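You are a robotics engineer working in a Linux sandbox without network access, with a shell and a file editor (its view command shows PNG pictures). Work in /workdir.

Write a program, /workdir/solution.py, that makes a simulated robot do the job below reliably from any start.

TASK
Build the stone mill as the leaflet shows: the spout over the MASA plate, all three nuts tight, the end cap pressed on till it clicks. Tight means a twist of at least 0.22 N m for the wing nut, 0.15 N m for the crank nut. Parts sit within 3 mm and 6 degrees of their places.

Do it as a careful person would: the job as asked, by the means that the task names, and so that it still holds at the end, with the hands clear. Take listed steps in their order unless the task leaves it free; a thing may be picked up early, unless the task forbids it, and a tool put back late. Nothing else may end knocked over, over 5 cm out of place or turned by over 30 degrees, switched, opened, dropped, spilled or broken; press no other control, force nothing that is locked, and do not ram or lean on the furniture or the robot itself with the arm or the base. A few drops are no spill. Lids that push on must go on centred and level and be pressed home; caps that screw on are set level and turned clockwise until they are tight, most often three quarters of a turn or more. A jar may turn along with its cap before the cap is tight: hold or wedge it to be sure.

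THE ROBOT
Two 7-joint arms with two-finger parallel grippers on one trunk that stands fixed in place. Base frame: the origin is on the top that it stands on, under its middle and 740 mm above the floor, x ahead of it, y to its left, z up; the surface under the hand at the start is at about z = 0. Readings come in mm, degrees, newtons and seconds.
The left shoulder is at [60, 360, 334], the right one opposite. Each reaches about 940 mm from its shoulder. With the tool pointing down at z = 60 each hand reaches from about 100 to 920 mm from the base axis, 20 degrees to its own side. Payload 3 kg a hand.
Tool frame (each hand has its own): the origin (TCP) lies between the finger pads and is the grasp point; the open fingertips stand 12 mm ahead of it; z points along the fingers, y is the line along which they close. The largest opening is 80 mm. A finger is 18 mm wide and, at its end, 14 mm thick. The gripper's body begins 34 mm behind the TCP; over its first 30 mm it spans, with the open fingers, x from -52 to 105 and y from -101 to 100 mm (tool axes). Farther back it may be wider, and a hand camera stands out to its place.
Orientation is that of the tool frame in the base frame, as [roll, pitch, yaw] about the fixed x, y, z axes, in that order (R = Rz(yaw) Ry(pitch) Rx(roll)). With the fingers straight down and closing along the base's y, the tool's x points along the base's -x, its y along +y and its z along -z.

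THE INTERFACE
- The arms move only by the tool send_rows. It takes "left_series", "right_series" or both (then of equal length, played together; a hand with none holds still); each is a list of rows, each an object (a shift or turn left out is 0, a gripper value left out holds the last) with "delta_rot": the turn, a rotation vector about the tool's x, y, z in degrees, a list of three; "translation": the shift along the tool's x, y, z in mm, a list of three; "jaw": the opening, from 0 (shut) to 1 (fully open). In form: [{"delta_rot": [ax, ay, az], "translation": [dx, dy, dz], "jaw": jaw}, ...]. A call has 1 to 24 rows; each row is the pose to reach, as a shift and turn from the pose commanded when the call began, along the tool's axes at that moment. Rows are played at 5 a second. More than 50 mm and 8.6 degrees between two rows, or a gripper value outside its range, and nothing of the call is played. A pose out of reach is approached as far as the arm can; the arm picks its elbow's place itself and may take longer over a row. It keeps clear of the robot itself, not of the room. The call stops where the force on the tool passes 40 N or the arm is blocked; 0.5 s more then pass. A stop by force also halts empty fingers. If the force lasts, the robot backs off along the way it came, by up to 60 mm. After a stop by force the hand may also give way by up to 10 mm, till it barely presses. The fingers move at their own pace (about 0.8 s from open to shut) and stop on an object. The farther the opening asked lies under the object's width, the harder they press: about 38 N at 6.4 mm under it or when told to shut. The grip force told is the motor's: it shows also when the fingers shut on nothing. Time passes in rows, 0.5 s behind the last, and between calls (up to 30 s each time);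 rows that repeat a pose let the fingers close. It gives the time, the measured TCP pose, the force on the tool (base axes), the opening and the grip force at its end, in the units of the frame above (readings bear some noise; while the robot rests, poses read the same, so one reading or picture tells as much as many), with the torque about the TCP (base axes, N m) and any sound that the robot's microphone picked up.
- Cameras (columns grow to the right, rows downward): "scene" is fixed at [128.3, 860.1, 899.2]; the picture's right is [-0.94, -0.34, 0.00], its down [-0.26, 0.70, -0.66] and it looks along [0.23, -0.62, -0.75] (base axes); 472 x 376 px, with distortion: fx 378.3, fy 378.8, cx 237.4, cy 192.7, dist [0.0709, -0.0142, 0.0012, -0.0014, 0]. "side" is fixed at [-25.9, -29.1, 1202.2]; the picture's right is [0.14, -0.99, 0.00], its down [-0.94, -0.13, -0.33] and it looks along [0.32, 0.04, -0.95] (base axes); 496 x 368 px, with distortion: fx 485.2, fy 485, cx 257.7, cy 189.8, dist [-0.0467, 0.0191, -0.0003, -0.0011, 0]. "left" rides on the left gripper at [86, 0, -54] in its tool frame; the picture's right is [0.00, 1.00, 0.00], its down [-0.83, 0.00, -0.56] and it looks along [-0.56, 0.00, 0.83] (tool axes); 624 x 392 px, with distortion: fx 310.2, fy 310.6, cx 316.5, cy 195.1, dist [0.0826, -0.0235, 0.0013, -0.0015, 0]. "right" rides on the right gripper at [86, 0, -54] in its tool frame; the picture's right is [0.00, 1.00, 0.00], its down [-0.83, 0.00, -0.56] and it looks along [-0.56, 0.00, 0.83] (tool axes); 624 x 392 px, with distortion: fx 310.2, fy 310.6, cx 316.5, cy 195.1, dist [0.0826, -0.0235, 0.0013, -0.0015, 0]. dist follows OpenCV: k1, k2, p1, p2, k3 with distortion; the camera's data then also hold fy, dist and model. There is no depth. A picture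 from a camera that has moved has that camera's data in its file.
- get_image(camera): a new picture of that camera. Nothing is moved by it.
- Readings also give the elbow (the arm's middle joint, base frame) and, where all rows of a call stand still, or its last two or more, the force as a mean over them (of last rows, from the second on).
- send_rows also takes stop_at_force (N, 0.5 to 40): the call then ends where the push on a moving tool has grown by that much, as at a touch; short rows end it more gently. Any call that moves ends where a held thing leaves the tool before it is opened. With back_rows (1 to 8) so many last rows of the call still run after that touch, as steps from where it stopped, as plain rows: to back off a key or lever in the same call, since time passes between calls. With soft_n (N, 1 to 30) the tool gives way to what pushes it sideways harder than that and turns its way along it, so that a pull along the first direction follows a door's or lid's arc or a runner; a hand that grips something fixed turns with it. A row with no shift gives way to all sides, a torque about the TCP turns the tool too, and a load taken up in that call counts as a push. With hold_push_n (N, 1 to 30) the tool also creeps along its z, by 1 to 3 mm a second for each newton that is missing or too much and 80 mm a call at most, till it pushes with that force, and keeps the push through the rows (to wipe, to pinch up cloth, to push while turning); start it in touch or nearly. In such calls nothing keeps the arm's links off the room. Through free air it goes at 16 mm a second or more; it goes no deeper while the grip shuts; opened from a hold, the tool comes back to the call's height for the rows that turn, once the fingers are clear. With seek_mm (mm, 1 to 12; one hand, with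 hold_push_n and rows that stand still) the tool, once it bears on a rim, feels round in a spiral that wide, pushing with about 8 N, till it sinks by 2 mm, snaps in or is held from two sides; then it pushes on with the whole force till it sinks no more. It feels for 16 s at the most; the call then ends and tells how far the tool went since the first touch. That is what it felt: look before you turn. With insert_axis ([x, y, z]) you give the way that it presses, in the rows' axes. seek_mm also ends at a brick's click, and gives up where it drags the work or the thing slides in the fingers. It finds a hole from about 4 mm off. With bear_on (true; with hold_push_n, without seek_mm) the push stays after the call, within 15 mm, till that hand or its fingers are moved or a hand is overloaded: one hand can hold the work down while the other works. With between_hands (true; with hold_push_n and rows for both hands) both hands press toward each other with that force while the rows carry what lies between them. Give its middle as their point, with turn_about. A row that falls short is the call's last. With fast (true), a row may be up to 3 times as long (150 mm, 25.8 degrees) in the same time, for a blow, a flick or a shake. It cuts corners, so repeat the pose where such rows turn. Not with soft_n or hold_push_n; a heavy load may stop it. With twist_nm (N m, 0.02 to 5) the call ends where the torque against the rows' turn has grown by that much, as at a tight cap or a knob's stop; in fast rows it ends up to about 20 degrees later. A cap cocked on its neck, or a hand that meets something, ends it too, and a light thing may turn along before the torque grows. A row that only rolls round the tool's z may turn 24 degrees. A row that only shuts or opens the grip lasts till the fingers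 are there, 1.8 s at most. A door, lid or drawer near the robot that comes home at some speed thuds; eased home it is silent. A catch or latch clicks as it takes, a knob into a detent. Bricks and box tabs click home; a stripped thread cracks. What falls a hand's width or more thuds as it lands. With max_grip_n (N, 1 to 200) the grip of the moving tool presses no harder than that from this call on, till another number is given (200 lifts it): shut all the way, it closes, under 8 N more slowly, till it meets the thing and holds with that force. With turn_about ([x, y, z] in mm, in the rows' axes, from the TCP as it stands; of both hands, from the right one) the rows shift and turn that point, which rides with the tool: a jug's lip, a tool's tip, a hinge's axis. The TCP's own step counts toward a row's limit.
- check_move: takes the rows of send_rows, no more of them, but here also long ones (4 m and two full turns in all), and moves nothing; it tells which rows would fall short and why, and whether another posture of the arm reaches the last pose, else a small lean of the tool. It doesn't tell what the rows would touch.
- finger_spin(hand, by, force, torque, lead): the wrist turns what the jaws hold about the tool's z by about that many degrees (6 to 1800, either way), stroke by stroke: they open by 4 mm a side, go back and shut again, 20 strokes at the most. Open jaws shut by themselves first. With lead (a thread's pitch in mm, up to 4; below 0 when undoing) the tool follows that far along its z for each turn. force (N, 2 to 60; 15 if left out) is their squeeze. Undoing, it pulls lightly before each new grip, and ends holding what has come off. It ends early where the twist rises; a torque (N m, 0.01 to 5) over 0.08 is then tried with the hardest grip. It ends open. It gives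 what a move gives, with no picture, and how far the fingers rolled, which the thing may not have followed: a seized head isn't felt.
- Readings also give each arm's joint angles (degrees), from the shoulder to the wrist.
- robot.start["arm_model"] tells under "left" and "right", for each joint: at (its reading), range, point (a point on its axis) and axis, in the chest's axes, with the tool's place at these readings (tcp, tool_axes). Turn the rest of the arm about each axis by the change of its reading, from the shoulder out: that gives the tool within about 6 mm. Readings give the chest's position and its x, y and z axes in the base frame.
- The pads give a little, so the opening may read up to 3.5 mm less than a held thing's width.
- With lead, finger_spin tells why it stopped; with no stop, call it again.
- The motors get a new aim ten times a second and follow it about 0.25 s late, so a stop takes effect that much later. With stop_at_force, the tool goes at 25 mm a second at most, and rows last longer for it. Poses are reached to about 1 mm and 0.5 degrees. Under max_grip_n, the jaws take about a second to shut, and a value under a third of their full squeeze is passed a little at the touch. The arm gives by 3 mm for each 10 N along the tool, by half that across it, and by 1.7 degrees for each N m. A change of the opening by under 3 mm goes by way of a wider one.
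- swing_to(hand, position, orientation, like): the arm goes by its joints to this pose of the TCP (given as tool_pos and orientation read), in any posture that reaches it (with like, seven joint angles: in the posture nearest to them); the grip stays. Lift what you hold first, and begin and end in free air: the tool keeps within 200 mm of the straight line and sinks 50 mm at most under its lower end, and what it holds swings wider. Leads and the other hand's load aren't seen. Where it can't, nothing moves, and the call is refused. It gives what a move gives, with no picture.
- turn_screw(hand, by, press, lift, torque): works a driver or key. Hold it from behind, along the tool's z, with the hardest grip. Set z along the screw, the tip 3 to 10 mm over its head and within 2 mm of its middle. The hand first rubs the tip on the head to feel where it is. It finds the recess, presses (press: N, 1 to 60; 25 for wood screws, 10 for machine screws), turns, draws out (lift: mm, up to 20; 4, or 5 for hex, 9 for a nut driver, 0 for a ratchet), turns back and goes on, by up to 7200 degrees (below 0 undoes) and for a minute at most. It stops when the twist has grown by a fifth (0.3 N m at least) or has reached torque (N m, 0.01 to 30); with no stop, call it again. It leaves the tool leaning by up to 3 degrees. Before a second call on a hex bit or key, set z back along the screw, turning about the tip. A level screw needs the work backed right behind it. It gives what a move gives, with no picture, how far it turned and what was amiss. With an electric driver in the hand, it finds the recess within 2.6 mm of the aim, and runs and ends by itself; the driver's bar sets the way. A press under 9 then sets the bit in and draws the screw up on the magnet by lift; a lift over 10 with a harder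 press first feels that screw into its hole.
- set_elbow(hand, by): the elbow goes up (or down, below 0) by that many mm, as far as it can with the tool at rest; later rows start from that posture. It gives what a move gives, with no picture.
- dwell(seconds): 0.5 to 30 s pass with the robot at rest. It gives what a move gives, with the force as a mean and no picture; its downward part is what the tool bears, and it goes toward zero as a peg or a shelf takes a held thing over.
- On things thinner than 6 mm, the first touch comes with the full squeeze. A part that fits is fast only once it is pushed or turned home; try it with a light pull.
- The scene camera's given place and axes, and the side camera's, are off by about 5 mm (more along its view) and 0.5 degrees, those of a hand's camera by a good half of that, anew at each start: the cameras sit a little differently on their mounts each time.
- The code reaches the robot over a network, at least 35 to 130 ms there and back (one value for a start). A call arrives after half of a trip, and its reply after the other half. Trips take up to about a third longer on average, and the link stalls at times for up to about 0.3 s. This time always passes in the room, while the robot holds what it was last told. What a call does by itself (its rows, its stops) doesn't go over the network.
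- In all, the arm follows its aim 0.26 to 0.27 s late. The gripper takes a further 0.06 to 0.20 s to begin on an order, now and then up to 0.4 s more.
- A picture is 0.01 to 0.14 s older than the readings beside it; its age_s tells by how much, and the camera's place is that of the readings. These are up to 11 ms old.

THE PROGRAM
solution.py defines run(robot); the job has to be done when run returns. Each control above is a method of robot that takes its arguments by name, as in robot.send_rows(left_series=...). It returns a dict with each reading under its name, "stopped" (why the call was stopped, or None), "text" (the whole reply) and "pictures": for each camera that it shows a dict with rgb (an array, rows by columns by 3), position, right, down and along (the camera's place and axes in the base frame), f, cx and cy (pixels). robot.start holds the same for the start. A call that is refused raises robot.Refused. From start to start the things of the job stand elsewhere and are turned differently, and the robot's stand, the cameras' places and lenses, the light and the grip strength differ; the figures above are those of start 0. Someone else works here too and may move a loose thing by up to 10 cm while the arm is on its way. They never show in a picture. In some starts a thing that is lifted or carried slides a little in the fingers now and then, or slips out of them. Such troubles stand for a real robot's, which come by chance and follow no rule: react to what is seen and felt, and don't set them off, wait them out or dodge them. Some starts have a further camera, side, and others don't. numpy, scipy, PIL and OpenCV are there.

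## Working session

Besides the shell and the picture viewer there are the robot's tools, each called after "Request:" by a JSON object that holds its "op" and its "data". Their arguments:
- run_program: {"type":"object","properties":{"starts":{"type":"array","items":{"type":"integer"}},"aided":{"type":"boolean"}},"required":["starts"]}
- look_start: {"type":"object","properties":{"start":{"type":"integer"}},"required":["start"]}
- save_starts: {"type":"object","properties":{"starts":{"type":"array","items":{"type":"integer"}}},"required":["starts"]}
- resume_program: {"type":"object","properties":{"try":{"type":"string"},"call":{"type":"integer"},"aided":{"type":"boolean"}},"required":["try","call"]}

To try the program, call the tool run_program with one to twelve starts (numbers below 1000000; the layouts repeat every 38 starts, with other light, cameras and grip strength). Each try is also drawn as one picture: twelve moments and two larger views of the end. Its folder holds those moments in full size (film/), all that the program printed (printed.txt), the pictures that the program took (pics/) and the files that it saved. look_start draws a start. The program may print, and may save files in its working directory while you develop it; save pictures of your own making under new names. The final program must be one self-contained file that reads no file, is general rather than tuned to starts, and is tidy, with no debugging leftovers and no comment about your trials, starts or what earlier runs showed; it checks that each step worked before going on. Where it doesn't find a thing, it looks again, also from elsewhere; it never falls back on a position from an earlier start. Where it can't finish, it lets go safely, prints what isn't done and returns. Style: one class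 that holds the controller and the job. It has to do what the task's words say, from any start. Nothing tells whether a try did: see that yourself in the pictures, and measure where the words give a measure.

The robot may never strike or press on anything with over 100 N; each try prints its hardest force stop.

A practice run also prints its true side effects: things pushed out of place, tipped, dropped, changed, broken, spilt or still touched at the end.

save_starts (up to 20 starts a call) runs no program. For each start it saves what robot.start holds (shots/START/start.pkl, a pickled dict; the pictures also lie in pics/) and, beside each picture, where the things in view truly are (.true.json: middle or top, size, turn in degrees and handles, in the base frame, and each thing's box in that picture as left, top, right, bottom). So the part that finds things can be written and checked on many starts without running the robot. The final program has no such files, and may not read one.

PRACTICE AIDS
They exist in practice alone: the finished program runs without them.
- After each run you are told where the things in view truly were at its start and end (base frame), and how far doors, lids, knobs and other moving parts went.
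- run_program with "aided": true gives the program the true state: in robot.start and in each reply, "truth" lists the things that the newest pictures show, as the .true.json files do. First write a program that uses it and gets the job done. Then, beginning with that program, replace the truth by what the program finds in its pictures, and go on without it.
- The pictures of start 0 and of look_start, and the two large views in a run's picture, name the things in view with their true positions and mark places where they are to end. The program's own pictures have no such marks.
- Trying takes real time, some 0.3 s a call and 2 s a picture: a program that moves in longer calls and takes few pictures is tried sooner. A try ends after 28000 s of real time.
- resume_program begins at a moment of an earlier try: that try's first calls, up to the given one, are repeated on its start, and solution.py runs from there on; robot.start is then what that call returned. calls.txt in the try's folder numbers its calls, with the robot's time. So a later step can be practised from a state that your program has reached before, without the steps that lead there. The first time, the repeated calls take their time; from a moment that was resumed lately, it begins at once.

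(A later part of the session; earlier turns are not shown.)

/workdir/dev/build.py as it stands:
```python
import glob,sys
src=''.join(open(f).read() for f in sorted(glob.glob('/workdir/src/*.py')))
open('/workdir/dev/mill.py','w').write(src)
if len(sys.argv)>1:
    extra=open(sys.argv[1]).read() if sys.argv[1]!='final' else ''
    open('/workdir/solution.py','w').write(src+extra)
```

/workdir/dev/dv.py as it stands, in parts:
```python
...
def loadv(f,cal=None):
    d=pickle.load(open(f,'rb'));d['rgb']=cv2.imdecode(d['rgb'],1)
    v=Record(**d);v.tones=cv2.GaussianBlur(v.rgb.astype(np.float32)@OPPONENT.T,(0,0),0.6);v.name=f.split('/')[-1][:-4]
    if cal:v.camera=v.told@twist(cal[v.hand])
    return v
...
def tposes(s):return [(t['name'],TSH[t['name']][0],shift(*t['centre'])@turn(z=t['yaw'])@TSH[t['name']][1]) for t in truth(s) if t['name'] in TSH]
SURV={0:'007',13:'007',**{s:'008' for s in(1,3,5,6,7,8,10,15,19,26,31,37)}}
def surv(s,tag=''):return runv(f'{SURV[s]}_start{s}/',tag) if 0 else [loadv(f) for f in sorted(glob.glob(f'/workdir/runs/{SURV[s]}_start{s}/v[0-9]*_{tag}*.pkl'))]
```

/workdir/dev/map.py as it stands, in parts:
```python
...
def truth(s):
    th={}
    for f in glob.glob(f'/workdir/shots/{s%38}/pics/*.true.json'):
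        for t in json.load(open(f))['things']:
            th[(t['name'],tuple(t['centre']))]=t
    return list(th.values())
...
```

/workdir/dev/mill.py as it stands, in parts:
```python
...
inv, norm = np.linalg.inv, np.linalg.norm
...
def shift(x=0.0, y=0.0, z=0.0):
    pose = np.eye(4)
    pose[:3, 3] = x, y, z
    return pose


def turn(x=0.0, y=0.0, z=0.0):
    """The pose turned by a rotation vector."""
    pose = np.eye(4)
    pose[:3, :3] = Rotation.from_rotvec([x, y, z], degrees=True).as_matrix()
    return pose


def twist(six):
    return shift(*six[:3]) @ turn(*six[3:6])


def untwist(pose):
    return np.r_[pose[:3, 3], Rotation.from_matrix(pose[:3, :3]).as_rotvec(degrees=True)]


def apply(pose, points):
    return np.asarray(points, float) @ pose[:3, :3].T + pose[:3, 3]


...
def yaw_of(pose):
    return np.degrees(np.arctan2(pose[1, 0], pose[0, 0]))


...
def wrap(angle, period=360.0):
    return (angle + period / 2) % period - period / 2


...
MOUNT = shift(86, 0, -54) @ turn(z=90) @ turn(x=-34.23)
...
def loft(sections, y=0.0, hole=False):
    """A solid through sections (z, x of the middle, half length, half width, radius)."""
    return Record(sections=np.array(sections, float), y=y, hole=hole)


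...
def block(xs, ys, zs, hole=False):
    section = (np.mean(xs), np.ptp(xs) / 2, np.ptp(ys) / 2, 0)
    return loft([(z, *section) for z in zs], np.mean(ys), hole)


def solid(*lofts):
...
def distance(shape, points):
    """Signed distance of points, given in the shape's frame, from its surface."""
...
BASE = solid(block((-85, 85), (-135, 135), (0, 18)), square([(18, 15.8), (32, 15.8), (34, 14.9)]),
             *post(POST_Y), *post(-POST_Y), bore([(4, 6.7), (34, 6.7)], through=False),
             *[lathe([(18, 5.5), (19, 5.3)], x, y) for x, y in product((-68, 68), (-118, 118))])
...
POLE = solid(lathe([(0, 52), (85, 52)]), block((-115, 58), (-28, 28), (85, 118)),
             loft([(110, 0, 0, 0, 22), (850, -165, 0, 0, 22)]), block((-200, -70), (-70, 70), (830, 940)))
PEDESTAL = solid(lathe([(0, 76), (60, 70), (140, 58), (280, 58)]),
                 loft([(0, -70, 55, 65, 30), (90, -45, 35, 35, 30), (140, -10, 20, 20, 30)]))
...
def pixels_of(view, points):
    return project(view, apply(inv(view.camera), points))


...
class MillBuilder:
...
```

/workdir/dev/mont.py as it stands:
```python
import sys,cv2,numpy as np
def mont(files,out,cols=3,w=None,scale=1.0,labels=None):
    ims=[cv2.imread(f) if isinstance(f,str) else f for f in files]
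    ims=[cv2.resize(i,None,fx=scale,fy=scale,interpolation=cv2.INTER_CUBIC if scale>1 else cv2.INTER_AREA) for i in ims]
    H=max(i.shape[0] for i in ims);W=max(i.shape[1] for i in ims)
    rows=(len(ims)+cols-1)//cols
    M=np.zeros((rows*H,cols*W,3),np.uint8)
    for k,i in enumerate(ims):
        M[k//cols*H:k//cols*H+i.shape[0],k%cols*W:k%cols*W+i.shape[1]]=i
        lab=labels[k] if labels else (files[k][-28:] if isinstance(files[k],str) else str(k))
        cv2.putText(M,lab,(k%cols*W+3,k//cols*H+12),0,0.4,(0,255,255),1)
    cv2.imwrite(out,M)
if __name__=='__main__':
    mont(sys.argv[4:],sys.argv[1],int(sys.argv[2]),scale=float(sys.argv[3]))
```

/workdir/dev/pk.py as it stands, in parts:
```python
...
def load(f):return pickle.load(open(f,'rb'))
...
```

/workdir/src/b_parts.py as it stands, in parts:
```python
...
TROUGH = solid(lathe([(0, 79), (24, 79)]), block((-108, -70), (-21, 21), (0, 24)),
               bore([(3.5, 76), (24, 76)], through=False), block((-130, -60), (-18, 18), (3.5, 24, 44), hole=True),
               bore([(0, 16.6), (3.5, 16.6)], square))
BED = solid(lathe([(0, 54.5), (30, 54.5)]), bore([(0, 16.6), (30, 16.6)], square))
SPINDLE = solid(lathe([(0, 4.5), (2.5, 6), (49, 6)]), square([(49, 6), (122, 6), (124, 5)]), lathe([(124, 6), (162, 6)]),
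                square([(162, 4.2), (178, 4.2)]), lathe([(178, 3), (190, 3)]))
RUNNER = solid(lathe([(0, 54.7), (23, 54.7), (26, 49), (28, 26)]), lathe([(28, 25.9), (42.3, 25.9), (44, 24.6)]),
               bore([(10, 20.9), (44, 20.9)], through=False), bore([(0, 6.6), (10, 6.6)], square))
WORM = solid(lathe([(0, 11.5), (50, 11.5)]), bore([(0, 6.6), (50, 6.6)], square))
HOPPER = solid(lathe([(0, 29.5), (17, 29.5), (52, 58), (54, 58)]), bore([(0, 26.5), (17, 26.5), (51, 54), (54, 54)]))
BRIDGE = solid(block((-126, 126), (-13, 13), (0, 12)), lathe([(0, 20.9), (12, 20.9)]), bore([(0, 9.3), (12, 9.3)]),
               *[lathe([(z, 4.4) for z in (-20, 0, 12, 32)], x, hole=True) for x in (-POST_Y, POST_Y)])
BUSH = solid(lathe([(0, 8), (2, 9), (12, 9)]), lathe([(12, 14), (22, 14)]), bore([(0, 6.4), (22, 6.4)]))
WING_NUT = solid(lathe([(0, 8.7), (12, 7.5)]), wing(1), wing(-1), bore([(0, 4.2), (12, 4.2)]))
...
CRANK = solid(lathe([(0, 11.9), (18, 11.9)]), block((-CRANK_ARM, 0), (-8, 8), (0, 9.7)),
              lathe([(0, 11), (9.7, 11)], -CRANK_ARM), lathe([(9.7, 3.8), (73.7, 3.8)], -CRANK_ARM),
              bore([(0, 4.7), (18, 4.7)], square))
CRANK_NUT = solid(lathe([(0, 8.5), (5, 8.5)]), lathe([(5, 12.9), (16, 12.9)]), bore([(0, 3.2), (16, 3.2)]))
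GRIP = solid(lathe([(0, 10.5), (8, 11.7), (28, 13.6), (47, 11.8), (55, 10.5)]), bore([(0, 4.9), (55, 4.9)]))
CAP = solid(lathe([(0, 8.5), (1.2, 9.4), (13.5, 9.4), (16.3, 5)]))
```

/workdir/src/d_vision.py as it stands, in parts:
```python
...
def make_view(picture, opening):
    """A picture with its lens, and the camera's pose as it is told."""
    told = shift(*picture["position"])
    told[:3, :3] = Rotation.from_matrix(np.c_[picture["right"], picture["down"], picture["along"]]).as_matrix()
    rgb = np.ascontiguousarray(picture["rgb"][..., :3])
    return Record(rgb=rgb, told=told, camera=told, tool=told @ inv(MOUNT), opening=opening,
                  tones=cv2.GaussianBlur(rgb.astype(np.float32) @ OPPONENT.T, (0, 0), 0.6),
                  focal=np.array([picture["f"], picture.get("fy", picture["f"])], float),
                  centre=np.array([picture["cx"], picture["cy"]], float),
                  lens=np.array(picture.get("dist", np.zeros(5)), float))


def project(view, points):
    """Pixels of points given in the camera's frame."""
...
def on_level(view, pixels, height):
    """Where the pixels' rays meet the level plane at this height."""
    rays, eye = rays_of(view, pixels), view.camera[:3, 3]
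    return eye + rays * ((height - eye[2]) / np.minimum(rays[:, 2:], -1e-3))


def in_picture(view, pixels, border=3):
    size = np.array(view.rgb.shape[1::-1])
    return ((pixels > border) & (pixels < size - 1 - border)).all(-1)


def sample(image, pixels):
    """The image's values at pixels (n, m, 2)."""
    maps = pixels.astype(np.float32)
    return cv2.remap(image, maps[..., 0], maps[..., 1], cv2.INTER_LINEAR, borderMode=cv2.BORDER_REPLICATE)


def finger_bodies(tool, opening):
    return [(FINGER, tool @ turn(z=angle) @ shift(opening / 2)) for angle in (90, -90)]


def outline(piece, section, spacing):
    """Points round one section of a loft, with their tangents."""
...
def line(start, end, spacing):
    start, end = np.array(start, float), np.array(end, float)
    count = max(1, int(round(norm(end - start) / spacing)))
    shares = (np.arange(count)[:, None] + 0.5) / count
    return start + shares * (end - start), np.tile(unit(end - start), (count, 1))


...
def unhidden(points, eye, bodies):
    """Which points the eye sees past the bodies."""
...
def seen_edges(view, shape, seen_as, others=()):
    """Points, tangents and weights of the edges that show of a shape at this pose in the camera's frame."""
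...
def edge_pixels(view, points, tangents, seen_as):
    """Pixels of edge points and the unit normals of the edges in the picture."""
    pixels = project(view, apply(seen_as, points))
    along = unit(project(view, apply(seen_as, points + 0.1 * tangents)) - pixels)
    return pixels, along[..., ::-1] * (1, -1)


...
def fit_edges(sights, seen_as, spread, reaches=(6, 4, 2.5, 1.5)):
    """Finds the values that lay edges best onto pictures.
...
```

View /workdir/v/a.png

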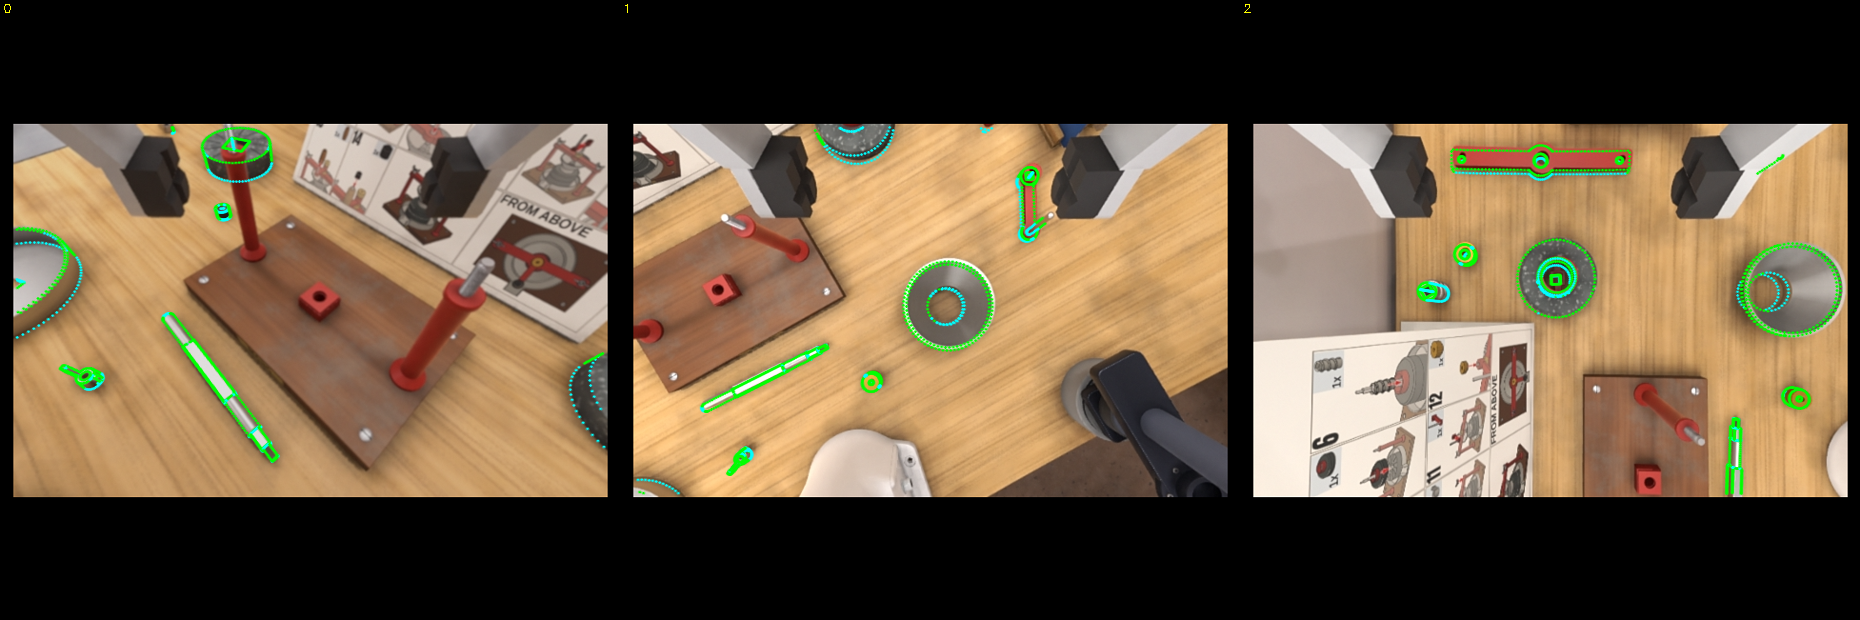

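```bash
cd /workdir; cat > src/e_find.py <<'E'


# ---------------------------------------------------------------- colours, and finding things by them

GREY, RED, BRASS, HANDLE, BOARD = (-0.21, 0.34), (0.55, 0.26), (0.05, -0.5), (0.14, -0.17), (0.11, 0.14)
CELL = 2.0


def tints_of(view):
    """Each pixel's redness, blueness and lightness, as logarithms, compared with the table top."""
    if view.tints is None:
        red, green, blue = cv2.split(np.log(cv2.GaussianBlur(view.rgb.astype(np.float32), (0, 0), 0.7) + 4))
        tints = np.dstack([red - green, blue - green, green])
        table = np.array([0.27, -0.45, 5.0], np.float32)
        for tolerance in (0.2, 0.1, 0.06):
            wooden = tints[(np.abs(tints[..., :2] - table[:2]) < tolerance).all(2)]
            if len(wooden) > 3000:
                table = np.median(wooden, 0)
        view.tints = tints - table
    return view.tints


def share_of(tints, colours):
    """How much of one of the colours there is in each tint, from 0 (bare table) to 1."""
    shares = []
    for a, b in colours:
        along = (tints[..., 0] * a + tints[..., 1] * b) / (a * a + b * b)
        beside = (tints[..., 0] * b - tints[..., 1] * a) / (a * a + b * b) / np.maximum(along, 0.7)
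        shares.append(np.clip(1.5 * along - 0.25, 0, 1) * np.exp(-(beside / 0.55) ** 4))
    return np.max(shares, 0)


def bare_table(view):
    tints = tints_of(view)
    return (np.abs(tints[..., 0] - 0.01) < 0.065) & (np.abs(tints[..., 1] + 0.02) < 0.13) & (tints[..., 2] > -0.8)


def covered(view, bodies, margin=2):
    """The pixels behind the bodies, holes and all."""
    mask = np.zeros(view.rgb.shape[:2], np.uint8)
    for shape, pose in bodies:
        for piece in (p for p in shape.lofts if not p.hole):
            rings = [apply(inv(view.camera) @ pose, outline(piece, section, 8)[0]) for section in piece.sections]
            for points in map(np.vstack, zip(rings, rings[1:])):
                points = np.linspace(points, points.mean(0), 4)[:3].reshape(-1, 3)
                if (points[:, 2] > 10).any():
                    cv2.fillConvexPoly(mask, cv2.convexHull(project(view, points[points[:, 2] > 10]).astype(np.int32)), 1)
    return cv2.dilate(mask, np.ones((2 * margin + 1,) * 2, np.uint8)) > 0


def table_grid(xs, ys, cell=CELL):
    return np.stack(np.meshgrid(np.arange(*xs, cell), np.arange(*ys, cell), [0.0], indexing="ij"), -1)[:, :, 0]


def level_map(views, images, grid, height):
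    """The mean of the views' images, laid onto a level plane, and how well each cell was seen."""
    total, weights = 0, 1e-6
    for view, image in zip(views, images):
        local = apply(inv(view.camera), grid + (0, 0, height))
        pixels = project(view, local)
        weight = in_picture(view, pixels) * (local[..., 2] > 30) * sample(view.open.astype(np.float32), pixels)
        weight = weight * (abs(view.camera[2, 3] - height) / norm(local, axis=-1)) ** 6
        total, weights = total + weight * sample(image.astype(np.float32), pixels), weights + weight
    return (total / weights).astype(np.float32), weights


def footprint(shape, rest):
    """A filter for level maps that answers to the shape's outline from above, as it rests on the table."""
    corners = apply(rest, list(product(*zip(shape.low, shape.high))))
    half = CELL * np.ceil(norm(corners[:, :2], axis=1).max() / CELL + 5)
    grid = table_grid((-half, half + 1), (-half, half + 1))
    inside = np.any([distance(shape, apply(inv(rest), grid + (0, 0, z))) < 0.5
                     for z in np.arange(1, corners[:, 2].max(), 4)], 0)
    away = ndimage.distance_transform_edt(~inside)
    around = (away > 1) & (away < 5)
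    return (inside / inside.sum() - around / around.sum()).astype(np.float32)


def likely_places(evidence, grid, shape, rest, period, count):
    """The poses at which the shape's footprint matches a level map best."""
    kernel = footprint(shape, rest)
    middle = (len(kernel) - 1) / 2
    yaws = np.arange(0, max(period, 1), np.clip(300 / middle, 4, 20))
    best, best_yaw = np.full(evidence.shape, -1, np.float32), np.zeros(evidence.shape, np.float32)
    for yaw in yaws:
        turned = cv2.warpAffine(kernel, cv2.getRotationMatrix2D((middle, middle), yaw, 1), kernel.shape)
        answer = cv2.filter2D(evidence, -1, turned, borderType=cv2.BORDER_CONSTANT)
        best_yaw[answer > best] = yaw
        best = np.maximum(best, answer)
    peaks = np.argwhere((best == ndimage.maximum_filter(best, 9)) & (best > 0.12))
    peaks = peaks[np.argsort(-best[tuple(peaks.T)])[:count]]
    return [shift(*grid[i, j]) @ turn(z=best_yaw[i, j]) @ rest for i, j in peaks]


def overlap(views, shape, pose, colours):
    """How well the shape's silhouette and the colours' patches agree, from 0 to 1."""
    both, either = 0.0, 1e-6
    for view in views:
        corners = apply(inv(view.camera) @ pose, list(product(*zip(shape.low, shape.high))))
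        if corners[:, 2].min() < 20:
            continue
        low, high = project(view, corners).min(0) - 5, project(view, corners).max(0) + 5
        pixels = np.stack(np.meshgrid(*np.linspace(low, high, 36).T), -1).reshape(-1, 2)
        usable = in_picture(view, pixels) & (sample(view.open.astype(np.float32), pixels[None])[0] > 0.5)
        if usable.sum() < 100:
            continue
        inside = np.zeros(len(pixels), bool)
        inside[usable] = ~unhidden(on_level(view, pixels[usable], -1), view.camera[:3, 3], [(shape, pose)])
        near = usable & ndimage.binary_dilation(inside.reshape(36, 36), iterations=5).ravel()
        if near.any():
            shares = share_of(sample(tints_of(view), pixels[near][None])[0], colours)
            both, either = both + np.minimum(shares, inside[near]).sum(), either + np.maximum(shares, inside[near]).sum()
    return both / (either + 20)


def fit_pose(views, shape, pose, spread, reaches=(6, 4, 2.5, 1.5), others=(), pivot=None):
    """The pose near the given one that fits the edges in the views best, and the share of edges borne out.

    spread tells how far it may shift and turn along the axes of the pivot, a level frame if left out.
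    """
    for reach in (reaches, reaches[-2:]):
        frame = shift(*pose[:3, 3]) if pivot is None else pivot
        sights = [(view, *seen_edges(view, shape, inv(view.camera) @ pose,
                                     finger_bodies(view.tool, view.opening) + list(others))) for view in views]
        sights = [sight for sight in sights if len(sight[1]) > 5]
        if not sights:
            return pose, 0.0
        before, after = [inv(sight[0].camera) @ frame for sight in sights], inv(frame) @ pose
        values, support = fit_edges(sights, lambda six: np.array(before) @ twist(six) @ after, spread, reach)
        pose = frame @ twist(values) @ after
    return pose, np.average(support, weights=[sight[3].sum() for sight in sights])


def pad_edges(opening):
    """Points, tangents and weights of the outline of both dark finger pads, in the tool's frame."""
    corners = [(9, 0, 9.1), (9, 9, 9.1), (9, 9, -6), (9, 8, -6), (-9, 8, -6), (-9, 0, -6), (-9, 0, 1)]
    lines = [line(*ends, 0.7) for k, ends in enumerate(zip(corners, corners[1:])) if k != 2]
    points, tangents = (np.vstack([part[1:-1] for part in parts]) for parts in zip(*lines))
    points[:, 1] += opening / 2
    mirror = np.array([1, -1, 1])
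    return np.vstack([points, points * mirror]), np.vstack([tangents, tangents * -mirror]), np.ones(2 * len(points))


def pad_view(views):
    """One camera's views merged into a view in which only its own fingers stay sharp."""
    merged = Record(**vars(views[0]))
    merged.tones = np.mean([view.tones for view in views], 0)
    return merged


def rough_mount(view):
    """The camera's shift on its mount, to a millimetre, from where the dark pads lie in its picture."""
    points, tangents, _ = pad_edges(view.opening)
    shifts = np.array(list(product(np.arange(-8, 8.1, 0.5), np.arange(-8, 8.1, 0.5), range(-12, 13))))
    local, normals = apply(inv(MOUNT), points), edge_pixels(view, points, tangents, inv(MOUNT))[1]
    light, contrasts = np.log(view.tones[..., 0] + 10), []
    for some in np.array_split(shifts, 10):
        pixels = project(view, local - some[:, None])
        contrasts.append(np.clip(sample(light, pixels + 2 * normals) - sample(light, pixels - 2 * normals), -0.5, 0.5).mean(1))
    return shift(*shifts[np.abs(np.concatenate(contrasts)).argmax()])
E
python3 - <<'E'
s=open('/workdir/src/d_vision.py').read()
s=s.replace("tool=told @ inv(MOUNT), opening=opening,","tool=told @ inv(MOUNT), opening=opening, tints=None,")
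open('/workdir/src/d_vision.py','w').write(s)
s=open('/workdir/dev/dv.py').read()
s=s.replace("v=Record(**d);","v=Record(**d);v.tints=None;")
open('/workdir/dev/dv.py','w').write(s)
E
python3 dev/build.py; cat > dev/t10.py <<'E'
from dv import *
stand=[(POLE,np.eye(4)),(PEDESTAL,shift(60,360)),(PEDESTAL,shift(60,-360))]
ims=[];out={}
for s in SURV:
    t0=time.time();vs=surv(s);M={};pv={}
    for h in('left','right'):
        pv[h]=pad_view([v for v in vs if v.hand==h]);M[h]=rough_mount(pv[h])
    for v in vs:v.camera=v.told@M[v.hand];v.open=~covered(v,finger_bodies(v.tool,v.opening)+stand)
    first=[v for v in vs if v.tag=='first']
    grid_=table_grid((150,600),(-450,750))
    ev,_=level_map(first,[share_of(tints_of(v),[BOARD,RED]) for v in first],grid_,18)
    c=likely_places(ev,grid_,BASE,np.eye(4),180,3)
    c=[shift(*p[:3,3])@turn(z=wrap(yaw_of(p),180)) for p in c]
    r=[fit_pose(first,BASE,p,(5,5,.01,.01,.01,5)) for p in c]
    P=r[0][0];t1=time.time()
    for it in range(2):
        S=[(v,*seen_edges(v,BASE,inv(v.camera)@P,finger_bodies(v.tool,v.opening))) for v in vs]
        S=[x for x in S if len(x[1])>150]
        pads=[(pv[h],*pad_edges(pv[h].opening)) for h in M]
        def f(x):
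            m={h:M[h]@twist(x[3+6*k:9+6*k]) for k,h in enumerate(M)};B=P@shift(x[0],x[1])@turn(z=x[2])
            return [inv(q[0].told@m[q[0].hand])@B for q in S]+[inv(MOUNT@m[h]) for h in M]
        x,sup=fit_edges(S+[(a,b,c_,d*4) for a,b,c_,d in pads],f,[3,3,3]+[2,2,2,.5,.5,.5]*2,(4,2.5,1.5))
        M={h:M[h]@twist(x[3+6*k:9+6*k]) for k,h in enumerate(M)};P=P@shift(x[0],x[1])@turn(z=x[2])
        for v in vs:v.camera=v.told@M[v.hand]
    print(s,[round(b,2) for a,b in r],P[:2,3],round(yaw_of(P),1),untwist(M['left']),untwist(M['right']),sup[-2:],sup[:-2].mean().round(2),round(t1-t0,1),round(time.time()-t1,1))
    out[s]=(M,P)
    for v in vs:
        if v.tag=='masa':
            ims.append(grid(v,apply(P,(-85,0,0)),-P[:3,1],(0,0,1),(-135,135),(-10,30),2,1000));cv2.putText(ims[-1],str(s),(5,70),0,.6,(255,255,255),2)
pickle.dump(out,open('/workdir/dev/cal.pkl','wb'))
mont(ims,'/workdir/v/a.png',3)
E
python3 dev/t10.py
```

```text
0 [np.float64(0.53), np.float64(0.18), np.float64(0.12)] [385.67  79.85] 0.1 [-0.06 -0.85 -4.32 -0.06 -0.11 -0.21] [ 1.19  3.94 -2.28  0.07  0.06 -0.05] [0.81 0.8 ] 0.66 7.3 4.4
13 [np.float64(0.6), np.float64(0.17), np.float64(0.15)] [385.63 479.31] -0.1 [-1.56  0.35  2.49  0.08 -0.09  0.18] [-1.78 -1.28 -3.01  0.38 -0.41  0.03] [0.83 0.77] 0.58 6.4 3.9
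1 [np.float64(0.68), np.float64(0.24), np.float64(0.18)] [334.87  29.34] -0.0 [-0.43  0.3   3.36  0.2  -0.03 -0.26] [ 0.61  2.43 -4.77  0.25 -0.05 -0.05] [0.83 0.84] 0.64 6.9 4.4
3 [np.float64(0.44), np.float64(0.09), np.float64(0.06)] [384.56 378.74] -0.1 [ 0.32 -0.73 -1.22 -0.13 -0.03 -0.31] [-0.65  1.36  5.02  0.15 -0.3  -0.26] [0.76 0.83] 0.62 5.5 2.9
5 [np.float64(0.58), np.float64(0.18), np.float64(0.09)] [334.85  30.21] -0.0 [-0.17  3.54  1.49  0.16 -0.13 -0.27] [-1.18  1.35 -6.67 -0.08  0.31  0.04] [0.8  0.85] 0.66 6.2 4.1
6 [np.float64(0.51), np.float64(0.2), np.float64(0.14)] [335.76  30.42] -0.1 [ 1.2   3.47  0.98 -0.04  0.06  0.19] [ 2.24  0.9   1.36 -0.33  0.15  0.08] [0.81 0.83] 0.65 6.3 4.2
7 [np.float64(0.56), np.float64(0.13), np.float64(0.08)] [385.11  80.05] -0.1 [ 0.65  1.2  -4.39 -0.05  0.3   0.09] [-1.16 -1.9   8.16 -0.09 -0.03 -0.14] [0.74 0.75] 0.67 6.2 2.6
8 [np.float64(0.15), np.float64(0.1), np.float64(0.55)] [385.13 271.91] -0.0 [ 0.72  2.7  -2.88 -0.07 -0.14  0.04] [ 0.32  1.09  4.75  0.11 -0.05 -0.07] [0.72 0.78] 0.15 5.8 4.3
10 [np.float64(0.59), np.float64(0.16), np.float64(0.12)] [ 385.3  -119.72] 0.0 [ 0.15  1.91 -3.44  0.19  0.22 -0.07] [-2.89  3.71 -5.12  0.14 -0.06 -0.2 ] [0.82 0.76] 0.59 4.7 2.7
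15 [np.float64(0.53), np.float64(0.19), np.float64(0.14)] [385.52  80.31] 0.1 [ 0.63  0.58 -2.66  0.05 -0.18  0.07] [ 1.68  1.43  9.47 -0.24 -0.04 -0.1 ] [0.81 0.82] 0.64 6.4 4.5
19 [np.float64(0.43), np.float64(0.19), np.float64(0.1)] [385.42 380.2 ] 0.0 [-3.56 -0.83  3.07 -0.03  0.29 -0.06] [-0.67  0.43  5.03 -0.39 -0.07  0.19] [0.76 0.7 ] 0.66 4.9 2.5
26 [np.float64(0.53), np.float64(0.22), np.float64(0.12)] [385.51 380.51] 0.0 [ 2.47  0.38  2.34  0.33  0.02 -0.25] [-0.8  -1.26  1.33 -0.29  0.14 -0.31] [0.81 0.74] 0.66 4.5 2.6
31 [np.float64(0.43), np.float64(0.17), np.float64(0.11)] [384.94 379.6 ] -0.1 [ 2.28 -0.85  2.62 -0.02 -0.27 -0.2 ] [ 1.14  0.35  7.26 -0.01 -0.02  0.62] [0.82 0.82] 0.67 5.3 2.6
37 [np.float64(0.46), np.float64(0.17), np.float64(0.11)] [ 385.25 -121.64] -0.0 [-1.11 -4.25  6.45 -0.3  -0.   -0.37] [ 0.43 -1.23  0.01 -0.06  0.16 -0.05] [0.7  0.86] 0.64 4.3 2.7
```

View /workdir/v/a.png

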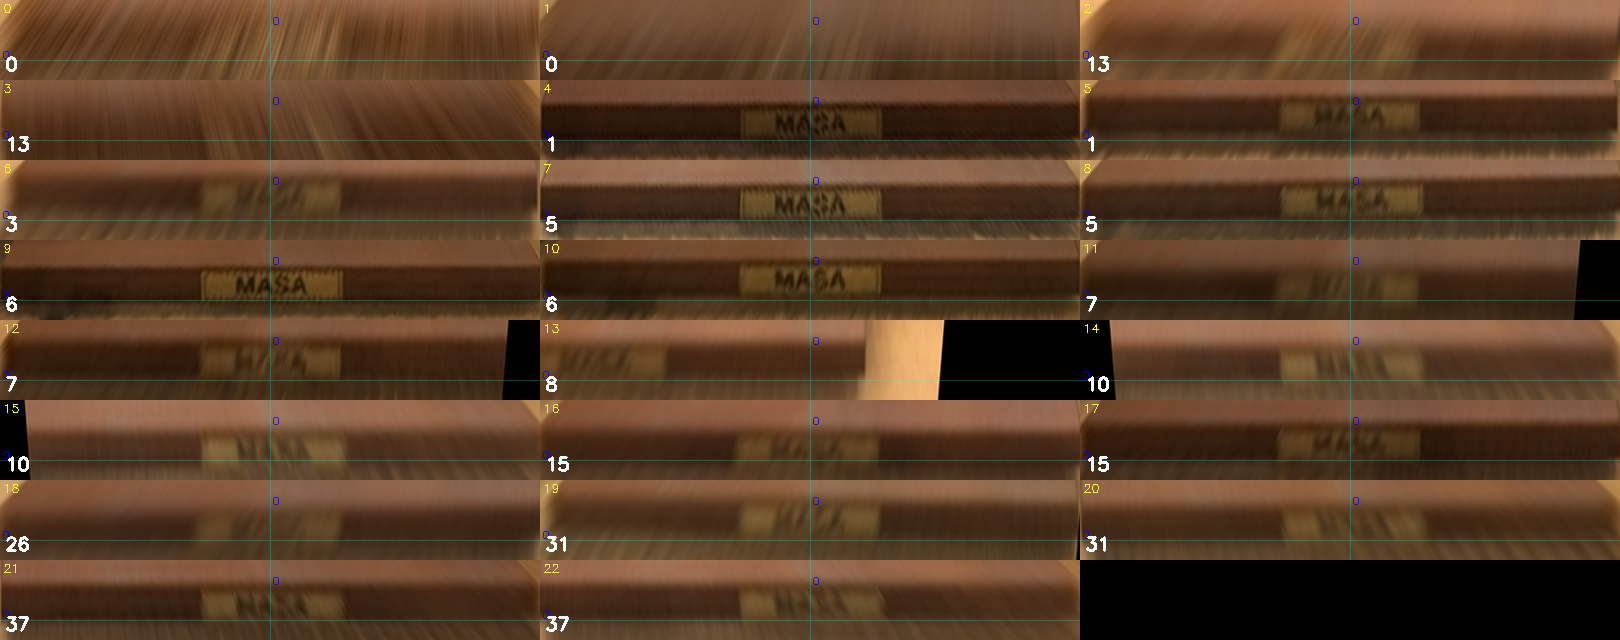

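```bash
cd /workdir; sed -i 's/    P=r\[0\]\[0\];t1/    P=max(r,key=lambda a:a[1])[0];t1/' dev/t10.py; python3 dev/t10.py | cut -c1-30,70-200 | sed -n 8p; cat >> dev/dv.py <<'E'
STAND=[(POLE,np.eye(4)),(PEDESTAL,shift(60,360)),(PEDESTAL,shift(60,-360))]
def survc(s,tag=''):
    M,P=pickle.load(open('/workdir/dev/cal.pkl','rb'))[s];vs=surv(s,tag)
    for v in vs:v.camera=v.told@M[v.hand];v.open=~covered(v,finger_bodies(v.tool,v.opening)+STAND)
    return vs,P
E
cat > dev/t11.py <<'E'
from dv import *
vs,B=survc(0)
P=shift(633,89)@turn(z=-1)
ims=[]
for k,y in((4,210),(10,-210),(9,-210),(1,210)):
    ims.append(grid(vs[k],apply(P,(0,y,0)),P[:3,0],(0,0,1),(-120,130),(-20,290),2,20))
mont(ims,'/workdir/v/a.png',4)
E
python3 dev/t11.py
```

```text
8 [np.float64(0.15), np.float69] 0.0 [ 0.74  2.74 -2.87 -0.04 -0.15  0.06] [-0.05  1.    4.81  0.04  0.1  -0.18] [0.72 0.78] 0.61 6.1 3.3
```

View /workdir/v/a.png

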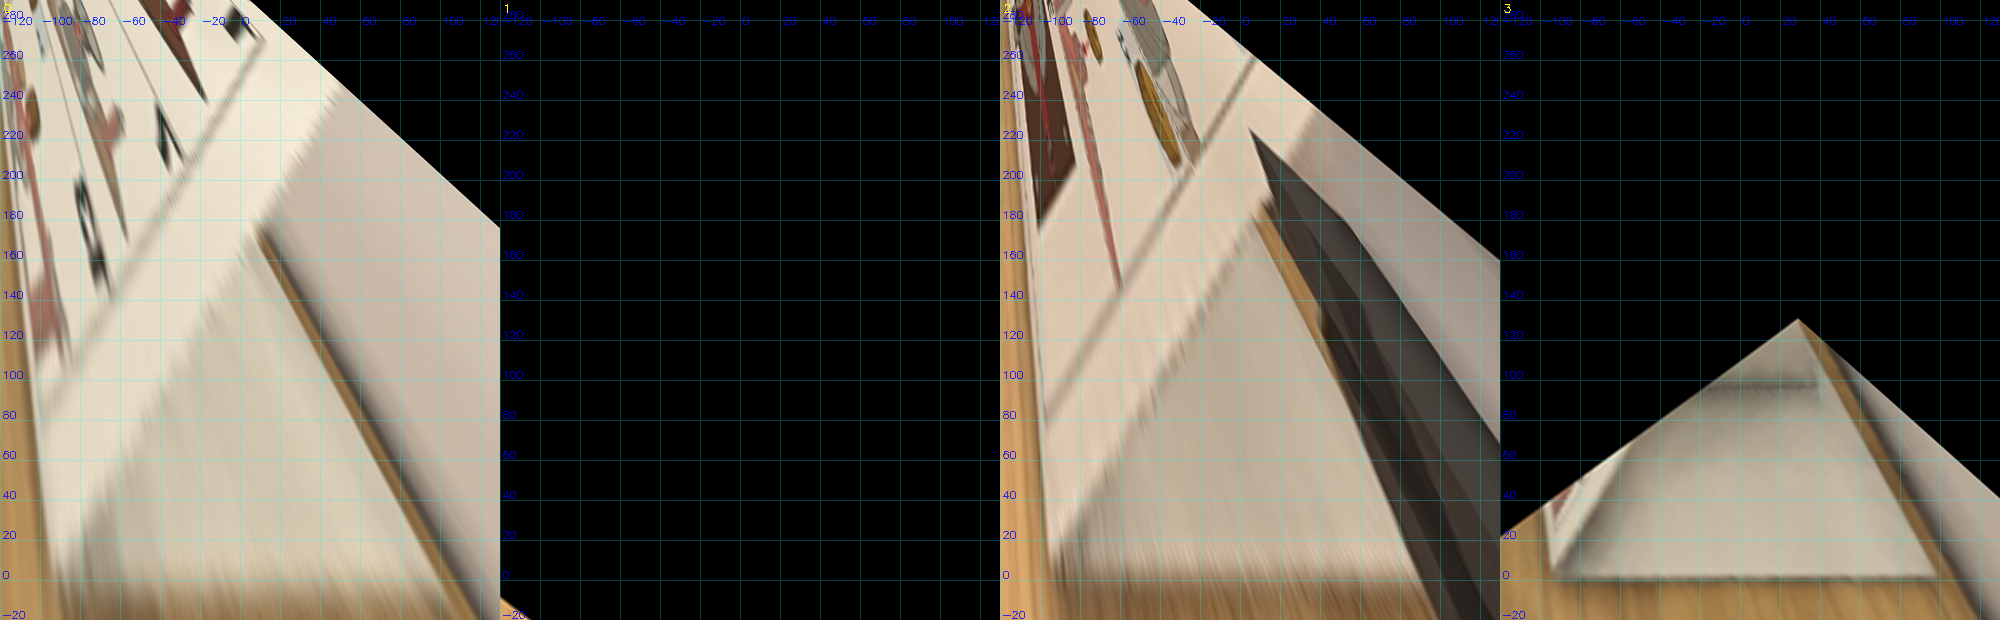

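```bash
cd /workdir; cat >> src/b_parts.py <<'E'
LEAFLET = solid(block((-96, 96), (-210, 210), (0, 3)), loft([(0, -94, 2, 210, 0), (265, 56, 2, 210, 0)]),
                loft([(0, 0, 90, 185, 0), (200, 25, 5, 185, 0)]))
E
cat >> src/e_find.py <<'E'


def not_bare(views, points):
    """Which points have no bare table behind them in any of the views, and whether two views saw them."""
    solid_there, seen = np.ones(points.shape[:-1], bool), np.zeros(points.shape[:-1], int)
    for view in views:
        local = apply(inv(view.camera), points)
        pixels = project(view, local)
        inside = in_picture(view, pixels) & (local[..., 2] > 30)
        solid_there &= ~(inside & (sample(view.bare, pixels) > 0.5))
        seen += inside & (sample(view.open.astype(np.float32), pixels) > 0.5)
    return solid_there, seen > 1


def best_views(views, point, count):
    """The views that show the point, nearest first."""
    showing = []
    for view in views:
        local = apply(inv(view.camera), [point])
        pixel = project(view, local)
        if local[0, 2] > 30 and in_picture(view, pixel, 8)[0] and view.open[int(pixel[0, 1]), int(pixel[0, 0])]:
            showing.append((norm(local), view))
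    return [view for _, view in sorted(showing, key=lambda pair: pair[0])[:count]]
E
cat > src/f_kinds.py <<'E'


# ---------------------------------------------------------------- the kinds of parts

def filling(shape):
    """Balls that cover the shape, for keeping it clear of things while it is carried."""
    step = np.clip(norm(shape.high - shape.low) / 14, 5, 13)
    axes = [np.linspace(low + 2, high - 2, int((high - low) / step) + 2) for low, high in zip(shape.low, shape.high)]
    points = np.array(list(product(*axes)))
    points = points[distance(shape, points) < 0.45 * step]
    return np.c_[points, np.full(len(points), 0.4 * step)]


def kind(shape, colours, level, period, outline_period=None, rest=np.eye(4)):
    """period is the turn about its hole that leaves the part as it was, 0 for a round one."""
    return Record(shape=shape, colours=colours, level=level, period=period, rest=rest, balls=filling(shape),
                  outline_period=period if outline_period is None else outline_period)


KINDS = {
    "trough": kind(TROUGH, (GREY,), 12, 360),
    "runner stone": kind(RUNNER, (GREY, RED), 26, 90, 0),
    "bed stone": kind(BED, (GREY,), 26, 90, 0),
    "hopper": kind(HOPPER, (GREY,), 42, 0),
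    "bridge": kind(BRIDGE, (RED,), 12, 180),
    "spindle": kind(SPINDLE, (GREY,), 12, 90, 360, shift(-95, 0, 6) @ turn(y=90)),
    "crank": kind(CRANK, (RED,), 12, 360),
    "feed worm": kind(WORM, (GREY,), 42, 90, 0),
    "grip": kind(GRIP, (HANDLE,), 42, 0),
    "bush": kind(BUSH, (BRASS,), 12, 0),
    "crank nut": kind(CRANK_NUT, (BRASS,), 12, 0),
    "wing nut": kind(WING_NUT, (GREY,), 12, 180),
    "end cap": kind(CAP, (GREY,), 12, 0),
}
E
cat > src/n_see.py <<'E'

    # ------------------------------------------------------------ finding the mill and its parts

    def find_base(self, views):
        for view in views:
            view.open = ~covered(view, finger_bodies(view.tool, view.opening) + self.stand)
        grid = table_grid((150, 620), (-500, 800))
        evidence = level_map(views, [share_of(tints_of(view), (BOARD, RED)) for view in views], grid, 18)[0]
        fits = []
        for pose in likely_places(evidence, grid, BASE, np.eye(4), 180, 5):
            pose = shift(*pose[:3, 3]) @ turn(z=wrap(yaw_of(pose), 180))
            fits.append(fit_pose(best_views(views, pose[:3, 3], 3), BASE, pose, ON_TABLE))
        pose, support = max(fits, key=lambda fit: fit[1], default=(None, 0))
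        return pose if support > 0.3 else None

    def calibrate(self, views):
        """Finds how each camera really sits on its hand, from the finger pads and from the base."""
        merged = [pad_view([view for view in views if view.hand == hand]) for hand in self.HANDS]
        pads = [(view, points, tangents, 4 * weights) for view in merged
                for points, tangents, weights in [pad_edges(view.opening)]]
        self.mount = {view.hand: rough_mount(view) for view in merged}
        for _ in range(2):
            for view in views:
                view.camera = view.told @ self.mount[view.hand]
            sights = [(view, *seen_edges(view, BASE, inv(view.camera) @ self.base, finger_bodies(view.tool, view.opening)))
                      for view in views]
            sights = [sight for sight in sights if len(sight[1]) > 150]

            def trial(values):
                mounts = {hand: self.mount[hand] @ twist(six) for hand, six in zip(self.HANDS, values[3:].reshape(2, 6))}
                return mounts, self.base @ shift(*values[:2]) @ turn(z=values[2])

            def seen_as(values):
                mounts, base = trial(values)
                return ([inv(sight[0].told @ mounts[sight[0].hand]) @ base for sight in sights]
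                        + [inv(MOUNT @ mounts[hand]) for hand in self.HANDS])

            spread = [3, 3, 3] + [2, 2, 2, 0.5, 0.5, 0.5] * 2
            self.mount, self.base = trial(fit_edges(sights + pads, seen_as, spread, (4, 2.5, 1.5))[0])
        for view in views:
            view.camera = view.told @ self.mount[view.hand]

    def plate_contrast(self, views, pose):
        """How much yellower the middle of the base's front is than its ends, if the base has this pose."""
        contrasts = [0.0]
        spots = apply(pose, [[(-85, y + k, z) for k in range(-24, 25, 6) for z in (5, 9, 13)] for y in (0, -75, 75)])
        for view in views:
            pixels, eye = pixels_of(view, spots), apply(inv(pose), view.camera[:3, 3])
            if eye[0] < -110 and in_picture(view, pixels).all() and sample(view.open.astype(np.float32), pixels).min() > 0.5:
                tints = sample(tints_of(view), pixels).mean(1)
                contrasts.append((tints[1:] - tints[0])[:, :2].sum(1).min())
        return max(contrasts)

    def find_room(self, views):
        """Finds the wall and the leaflet."""
        grid = table_grid((self.base[0, 3] + 60, 950), (self.base[1, 3] - 600, self.base[1, 3] + 600))
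        for view in views:
            view.bare = cv2.erode((bare_table(view) & view.open).astype(np.float32), np.ones((3, 3)))
        taken = not_bare(views, grid)[0]
        self.wall = np.percentile(np.where(taken, 0, grid[..., 0]).max(0), 70) + 3
        taken = np.where(grid[..., 0] < self.wall - 4, taken, 0.5).astype(np.float32)
        fits = [(pose, 0) for pose in likely_places(taken, grid, LEAFLET, turn(z=-16), 33, 1)]
        fits = [fit_pose(best_views(views, pose[:3, 3], 6), LEAFLET, pose, ON_TABLE) for pose, _ in fits]
        if fits:
            self.fixtures["leaflet"] = (LEAFLET, fits[0][0])

    def candidates(self, name, views, grid):
        """Poses on the table at which the views may show this kind of part, with their scores, the best first."""
        sort = KINDS[name]
        evidence = level_map(views, [share_of(tints_of(view), sort.colours) for view in views], grid, sort.level)[0]
        poses = likely_places(evidence, grid, sort.shape, sort.rest, sort.outline_period, 8)
        if name in ("spindle", "crank"):
            poses += [shift(*middle) @ turn(z=180) @ shift(*-middle) @ pose
                      for pose in poses[:3] for middle in [apply(pose, sort.shape.middle)]]
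        rough = [(pose, best_views(views, apply(pose, sort.shape.middle), 4)) for pose in poses]
        rough = sorted(((overlap(near, sort.shape, pose, sort.colours), pose, near) for pose, near in rough),
                       key=lambda entry: -entry[0])
        found = []
        for agreement, pose, near in rough[:5]:
            if agreement > 0.5 * rough[0][0]:
                pose, support = fit_pose(near, sort.shape, pose, ON_TABLE, (4, 2.5, 1.5))
                found.append(Record(kind=name, pose=pose, support=support, agreement=overlap(near, sort.shape, pose, sort.colours)))
                found[-1].score = support * found[-1].agreement
        return sorted(found, key=lambda entry: -entry.score)
E
sed -i 's/^CELL = 2.0/CELL = 2.0\nON_TABLE = (5, 5, 0.01, 0.01, 0.01, 10)/' src/e_find.py; python3 dev/build.py
cat > dev/t12.py <<'E'
from dv import *
NM={'masa trough':'trough','mill spindle':'spindle','corn hopper':'hopper','mill bridge':'bridge','bearing bush':'bush','mill crank':'crank','crank grip':'grip'}
for s in map(int,sys.argv[1:]):
    t0=time.time();vs,B=survc(s);vs=[v for v in vs if v.tag!='masa']
    b=MillBuilder(Record(start=pickle.load(open(f'/workdir/shots/{s}/start.pkl','rb'))));b.base=B
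    b.find_room(vs)
    L=[t for t in truth(s) if 'leaf' in t['name']]
    print(s,'wall',b.wall,'leaf',b.fixtures['leaflet'][1][:2,3],round(yaw_of(b.fixtures['leaflet'][1]),1),L and (L[0]['centre'],L[0]['yaw']+90),'plate',round(b.plate_contrast(vs,B),2),round(b.plate_contrast(vs,B@turn(z=180)),2),round(time.time()-t0,1))
    b.fixtures['base']=(BASE,B)
    for v in vs:v.open&=~covered(v,list(b.fixtures.values()))
    g=table_grid((-60,b.wall),(B[1,3]-760,B[1,3]+700))
    T=[(NM.get(n,n),sh,P) for n,sh,P in tposes(s)]
    for k in KINDS:
        t0=time.time();c=b.candidates(k,vs,g);o=[]
        for e in c[:4]:
            m=apply(e.pose,KINDS[k].shape.middle);n,sh,P=min(T,key=lambda t:norm(apply(t[2],t[1].middle)-m));d=norm((apply(P,sh.middle)-m)[:2])
            o.append((f'[OK {norm(P[:2,3]-e.pose[:2,3]):.1f}' if n==k and d<20 else '['+(n if d<40 else '-'))+f' {e.support:.2f}x{e.agreement:.2f}={e.score:.2f}]')
        print(f'   {k:13s}{time.time()-t0:.1f}',*o)
E
python3 dev/t12.py 0 > /tmp/o1 & python3 dev/t12.py 6 > /tmp/o2; wait; cat /tmp/o1 /tmp/o2
```

```text
0 wall 744.674182046135 leaf [633.7   89.48] -1.1 ([633.0, 89.0, 133.0], -1.0) plate 0.07 0.0 4.7
   trough       5.2 [OK 0.6 0.50x0.91=0.45] [- 0.24x0.74=0.18] [- 0.21x0.79=0.16] [- 0.10x0.64=0.06]
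   runner stone 2.7 [OK 1.5 0.72x0.87=0.63] [bed stone 0.24x0.87=0.21] [- 0.15x0.63=0.09] [- 0.13x0.67=0.09]
   bed stone    2.3 [OK 0.6 0.43x0.92=0.39] [runner stone 0.42x0.72=0.30] [- 0.25x0.66=0.17] [- 0.19x0.67=0.13]
   hopper       2.8 [OK 1.5 0.49x0.84=0.41] [runner stone 0.24x0.56=0.13] [bed stone 0.16x0.64=0.11] [- 0.17x0.53=0.09]
   bridge       3.4 [OK 0.9 0.81x0.85=0.68] [- 0.25x0.42=0.11]
   spindle      4.2 [OK 0.4 0.59x0.77=0.46] [OK 191.3 0.46x0.74=0.34] [- 0.27x0.52=0.14] [- 0.03x0.47=0.02]
   crank        5.6 [OK 0.8 0.72x0.75=0.54] [OK 0.8 0.71x0.75=0.54] [OK 73.4 0.41x0.76=0.31] [OK 73.2 0.41x0.76=0.31]
   feed worm    1.8 [OK 12.2 0.38x0.51=0.20] [- 0.09x0.48=0.04] [- 0.10x0.35=0.03] [- 0.09x0.35=0.03]
   grip         1.7 [OK 0.6 0.57x0.65=0.37]
   bush         1.8 [OK 0.7 0.60x0.85=0.51] [crank nut 0.30x0.74=0.22]
   crank nut    1.7 [OK 0.9 0.67x0.88=0.59] [bush 0.35x0.72=0.25]
   wing nut     3.2 [OK 0.3 0.52x0.59=0.31] [OK 1.6 0.56x0.51=0.29] [- 0.22x0.60=0.13] [- 0.21x0.59=0.13]
   end cap      2.3 [OK 0.5 0.78x0.61=0.48] [- 0.40x0.74=0.29] [wing nut 0.45x0.63=0.28] [- 0.24x0.67=0.16]
6 wall 694.764653948808 leaf [551.3   79.34] -4.9 ([550.0, 79.0, 133.0], -5.0) plate 0.17 0.0 5.1
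   trough       5.4 [OK 1.1 0.47x0.91=0.43] [- 0.10x0.59=0.06] [- 0.07x0.64=0.05] [- 0.05x0.67=0.03]
   runner stone 2.9 [OK 1.1 0.75x0.86=0.64] [bed stone 0.25x0.84=0.21] [- 0.17x0.68=0.12] [- 0.11x0.59=0.06]
   bed stone    2.4 [OK 1.7 0.69x0.91=0.63] [runner stone 0.34x0.68=0.24] [- 0.11x0.59=0.07] [- 0.08x0.60=0.05]
   hopper       2.3 [OK 0.8 0.54x0.85=0.46] [bed stone 0.21x0.64=0.13] [- 0.13x0.48=0.06] [- 0.07x0.49=0.03]
   bridge       2.6 [OK 1.1 0.82x0.83=0.68]
   spindle      3.4 [OK 2.0 0.53x0.71=0.38] [OK 190.1 0.42x0.67=0.28] [- 0.22x0.49=0.11] [- 0.21x0.48=0.10]
   crank        5.1 [OK 0.8 0.69x0.67=0.46] [OK 0.8 0.69x0.67=0.46] [OK 74.6 0.39x0.62=0.24] [OK 74.7 0.39x0.62=0.24]
   feed worm    2.2 [OK 3.8 0.38x0.72=0.27] [OK 15.0 0.34x0.48=0.16] [- 0.09x0.45=0.04] [- 0.06x0.46=0.03]
   grip         1.6 [OK 1.8 0.58x0.72=0.41]
   bush         1.9 [OK 1.0 0.62x0.83=0.52] [crank nut 0.30x0.75=0.23]
   crank nut    1.7 [OK 1.3 0.65x0.84=0.54] [bush 0.36x0.73=0.26]
   wing nut     3.2 [OK 1.7 0.63x0.53=0.34] [OK 1.3 0.63x0.52=0.33] [- 0.30x0.64=0.19] [- 0.26x0.61=0.16]
   end cap      2.2 [OK 1.4 0.88x0.60=0.53] [- 0.23x0.57=0.13] [- 0.20x0.62=0.12] [- 0.19x0.64=0.12]
```

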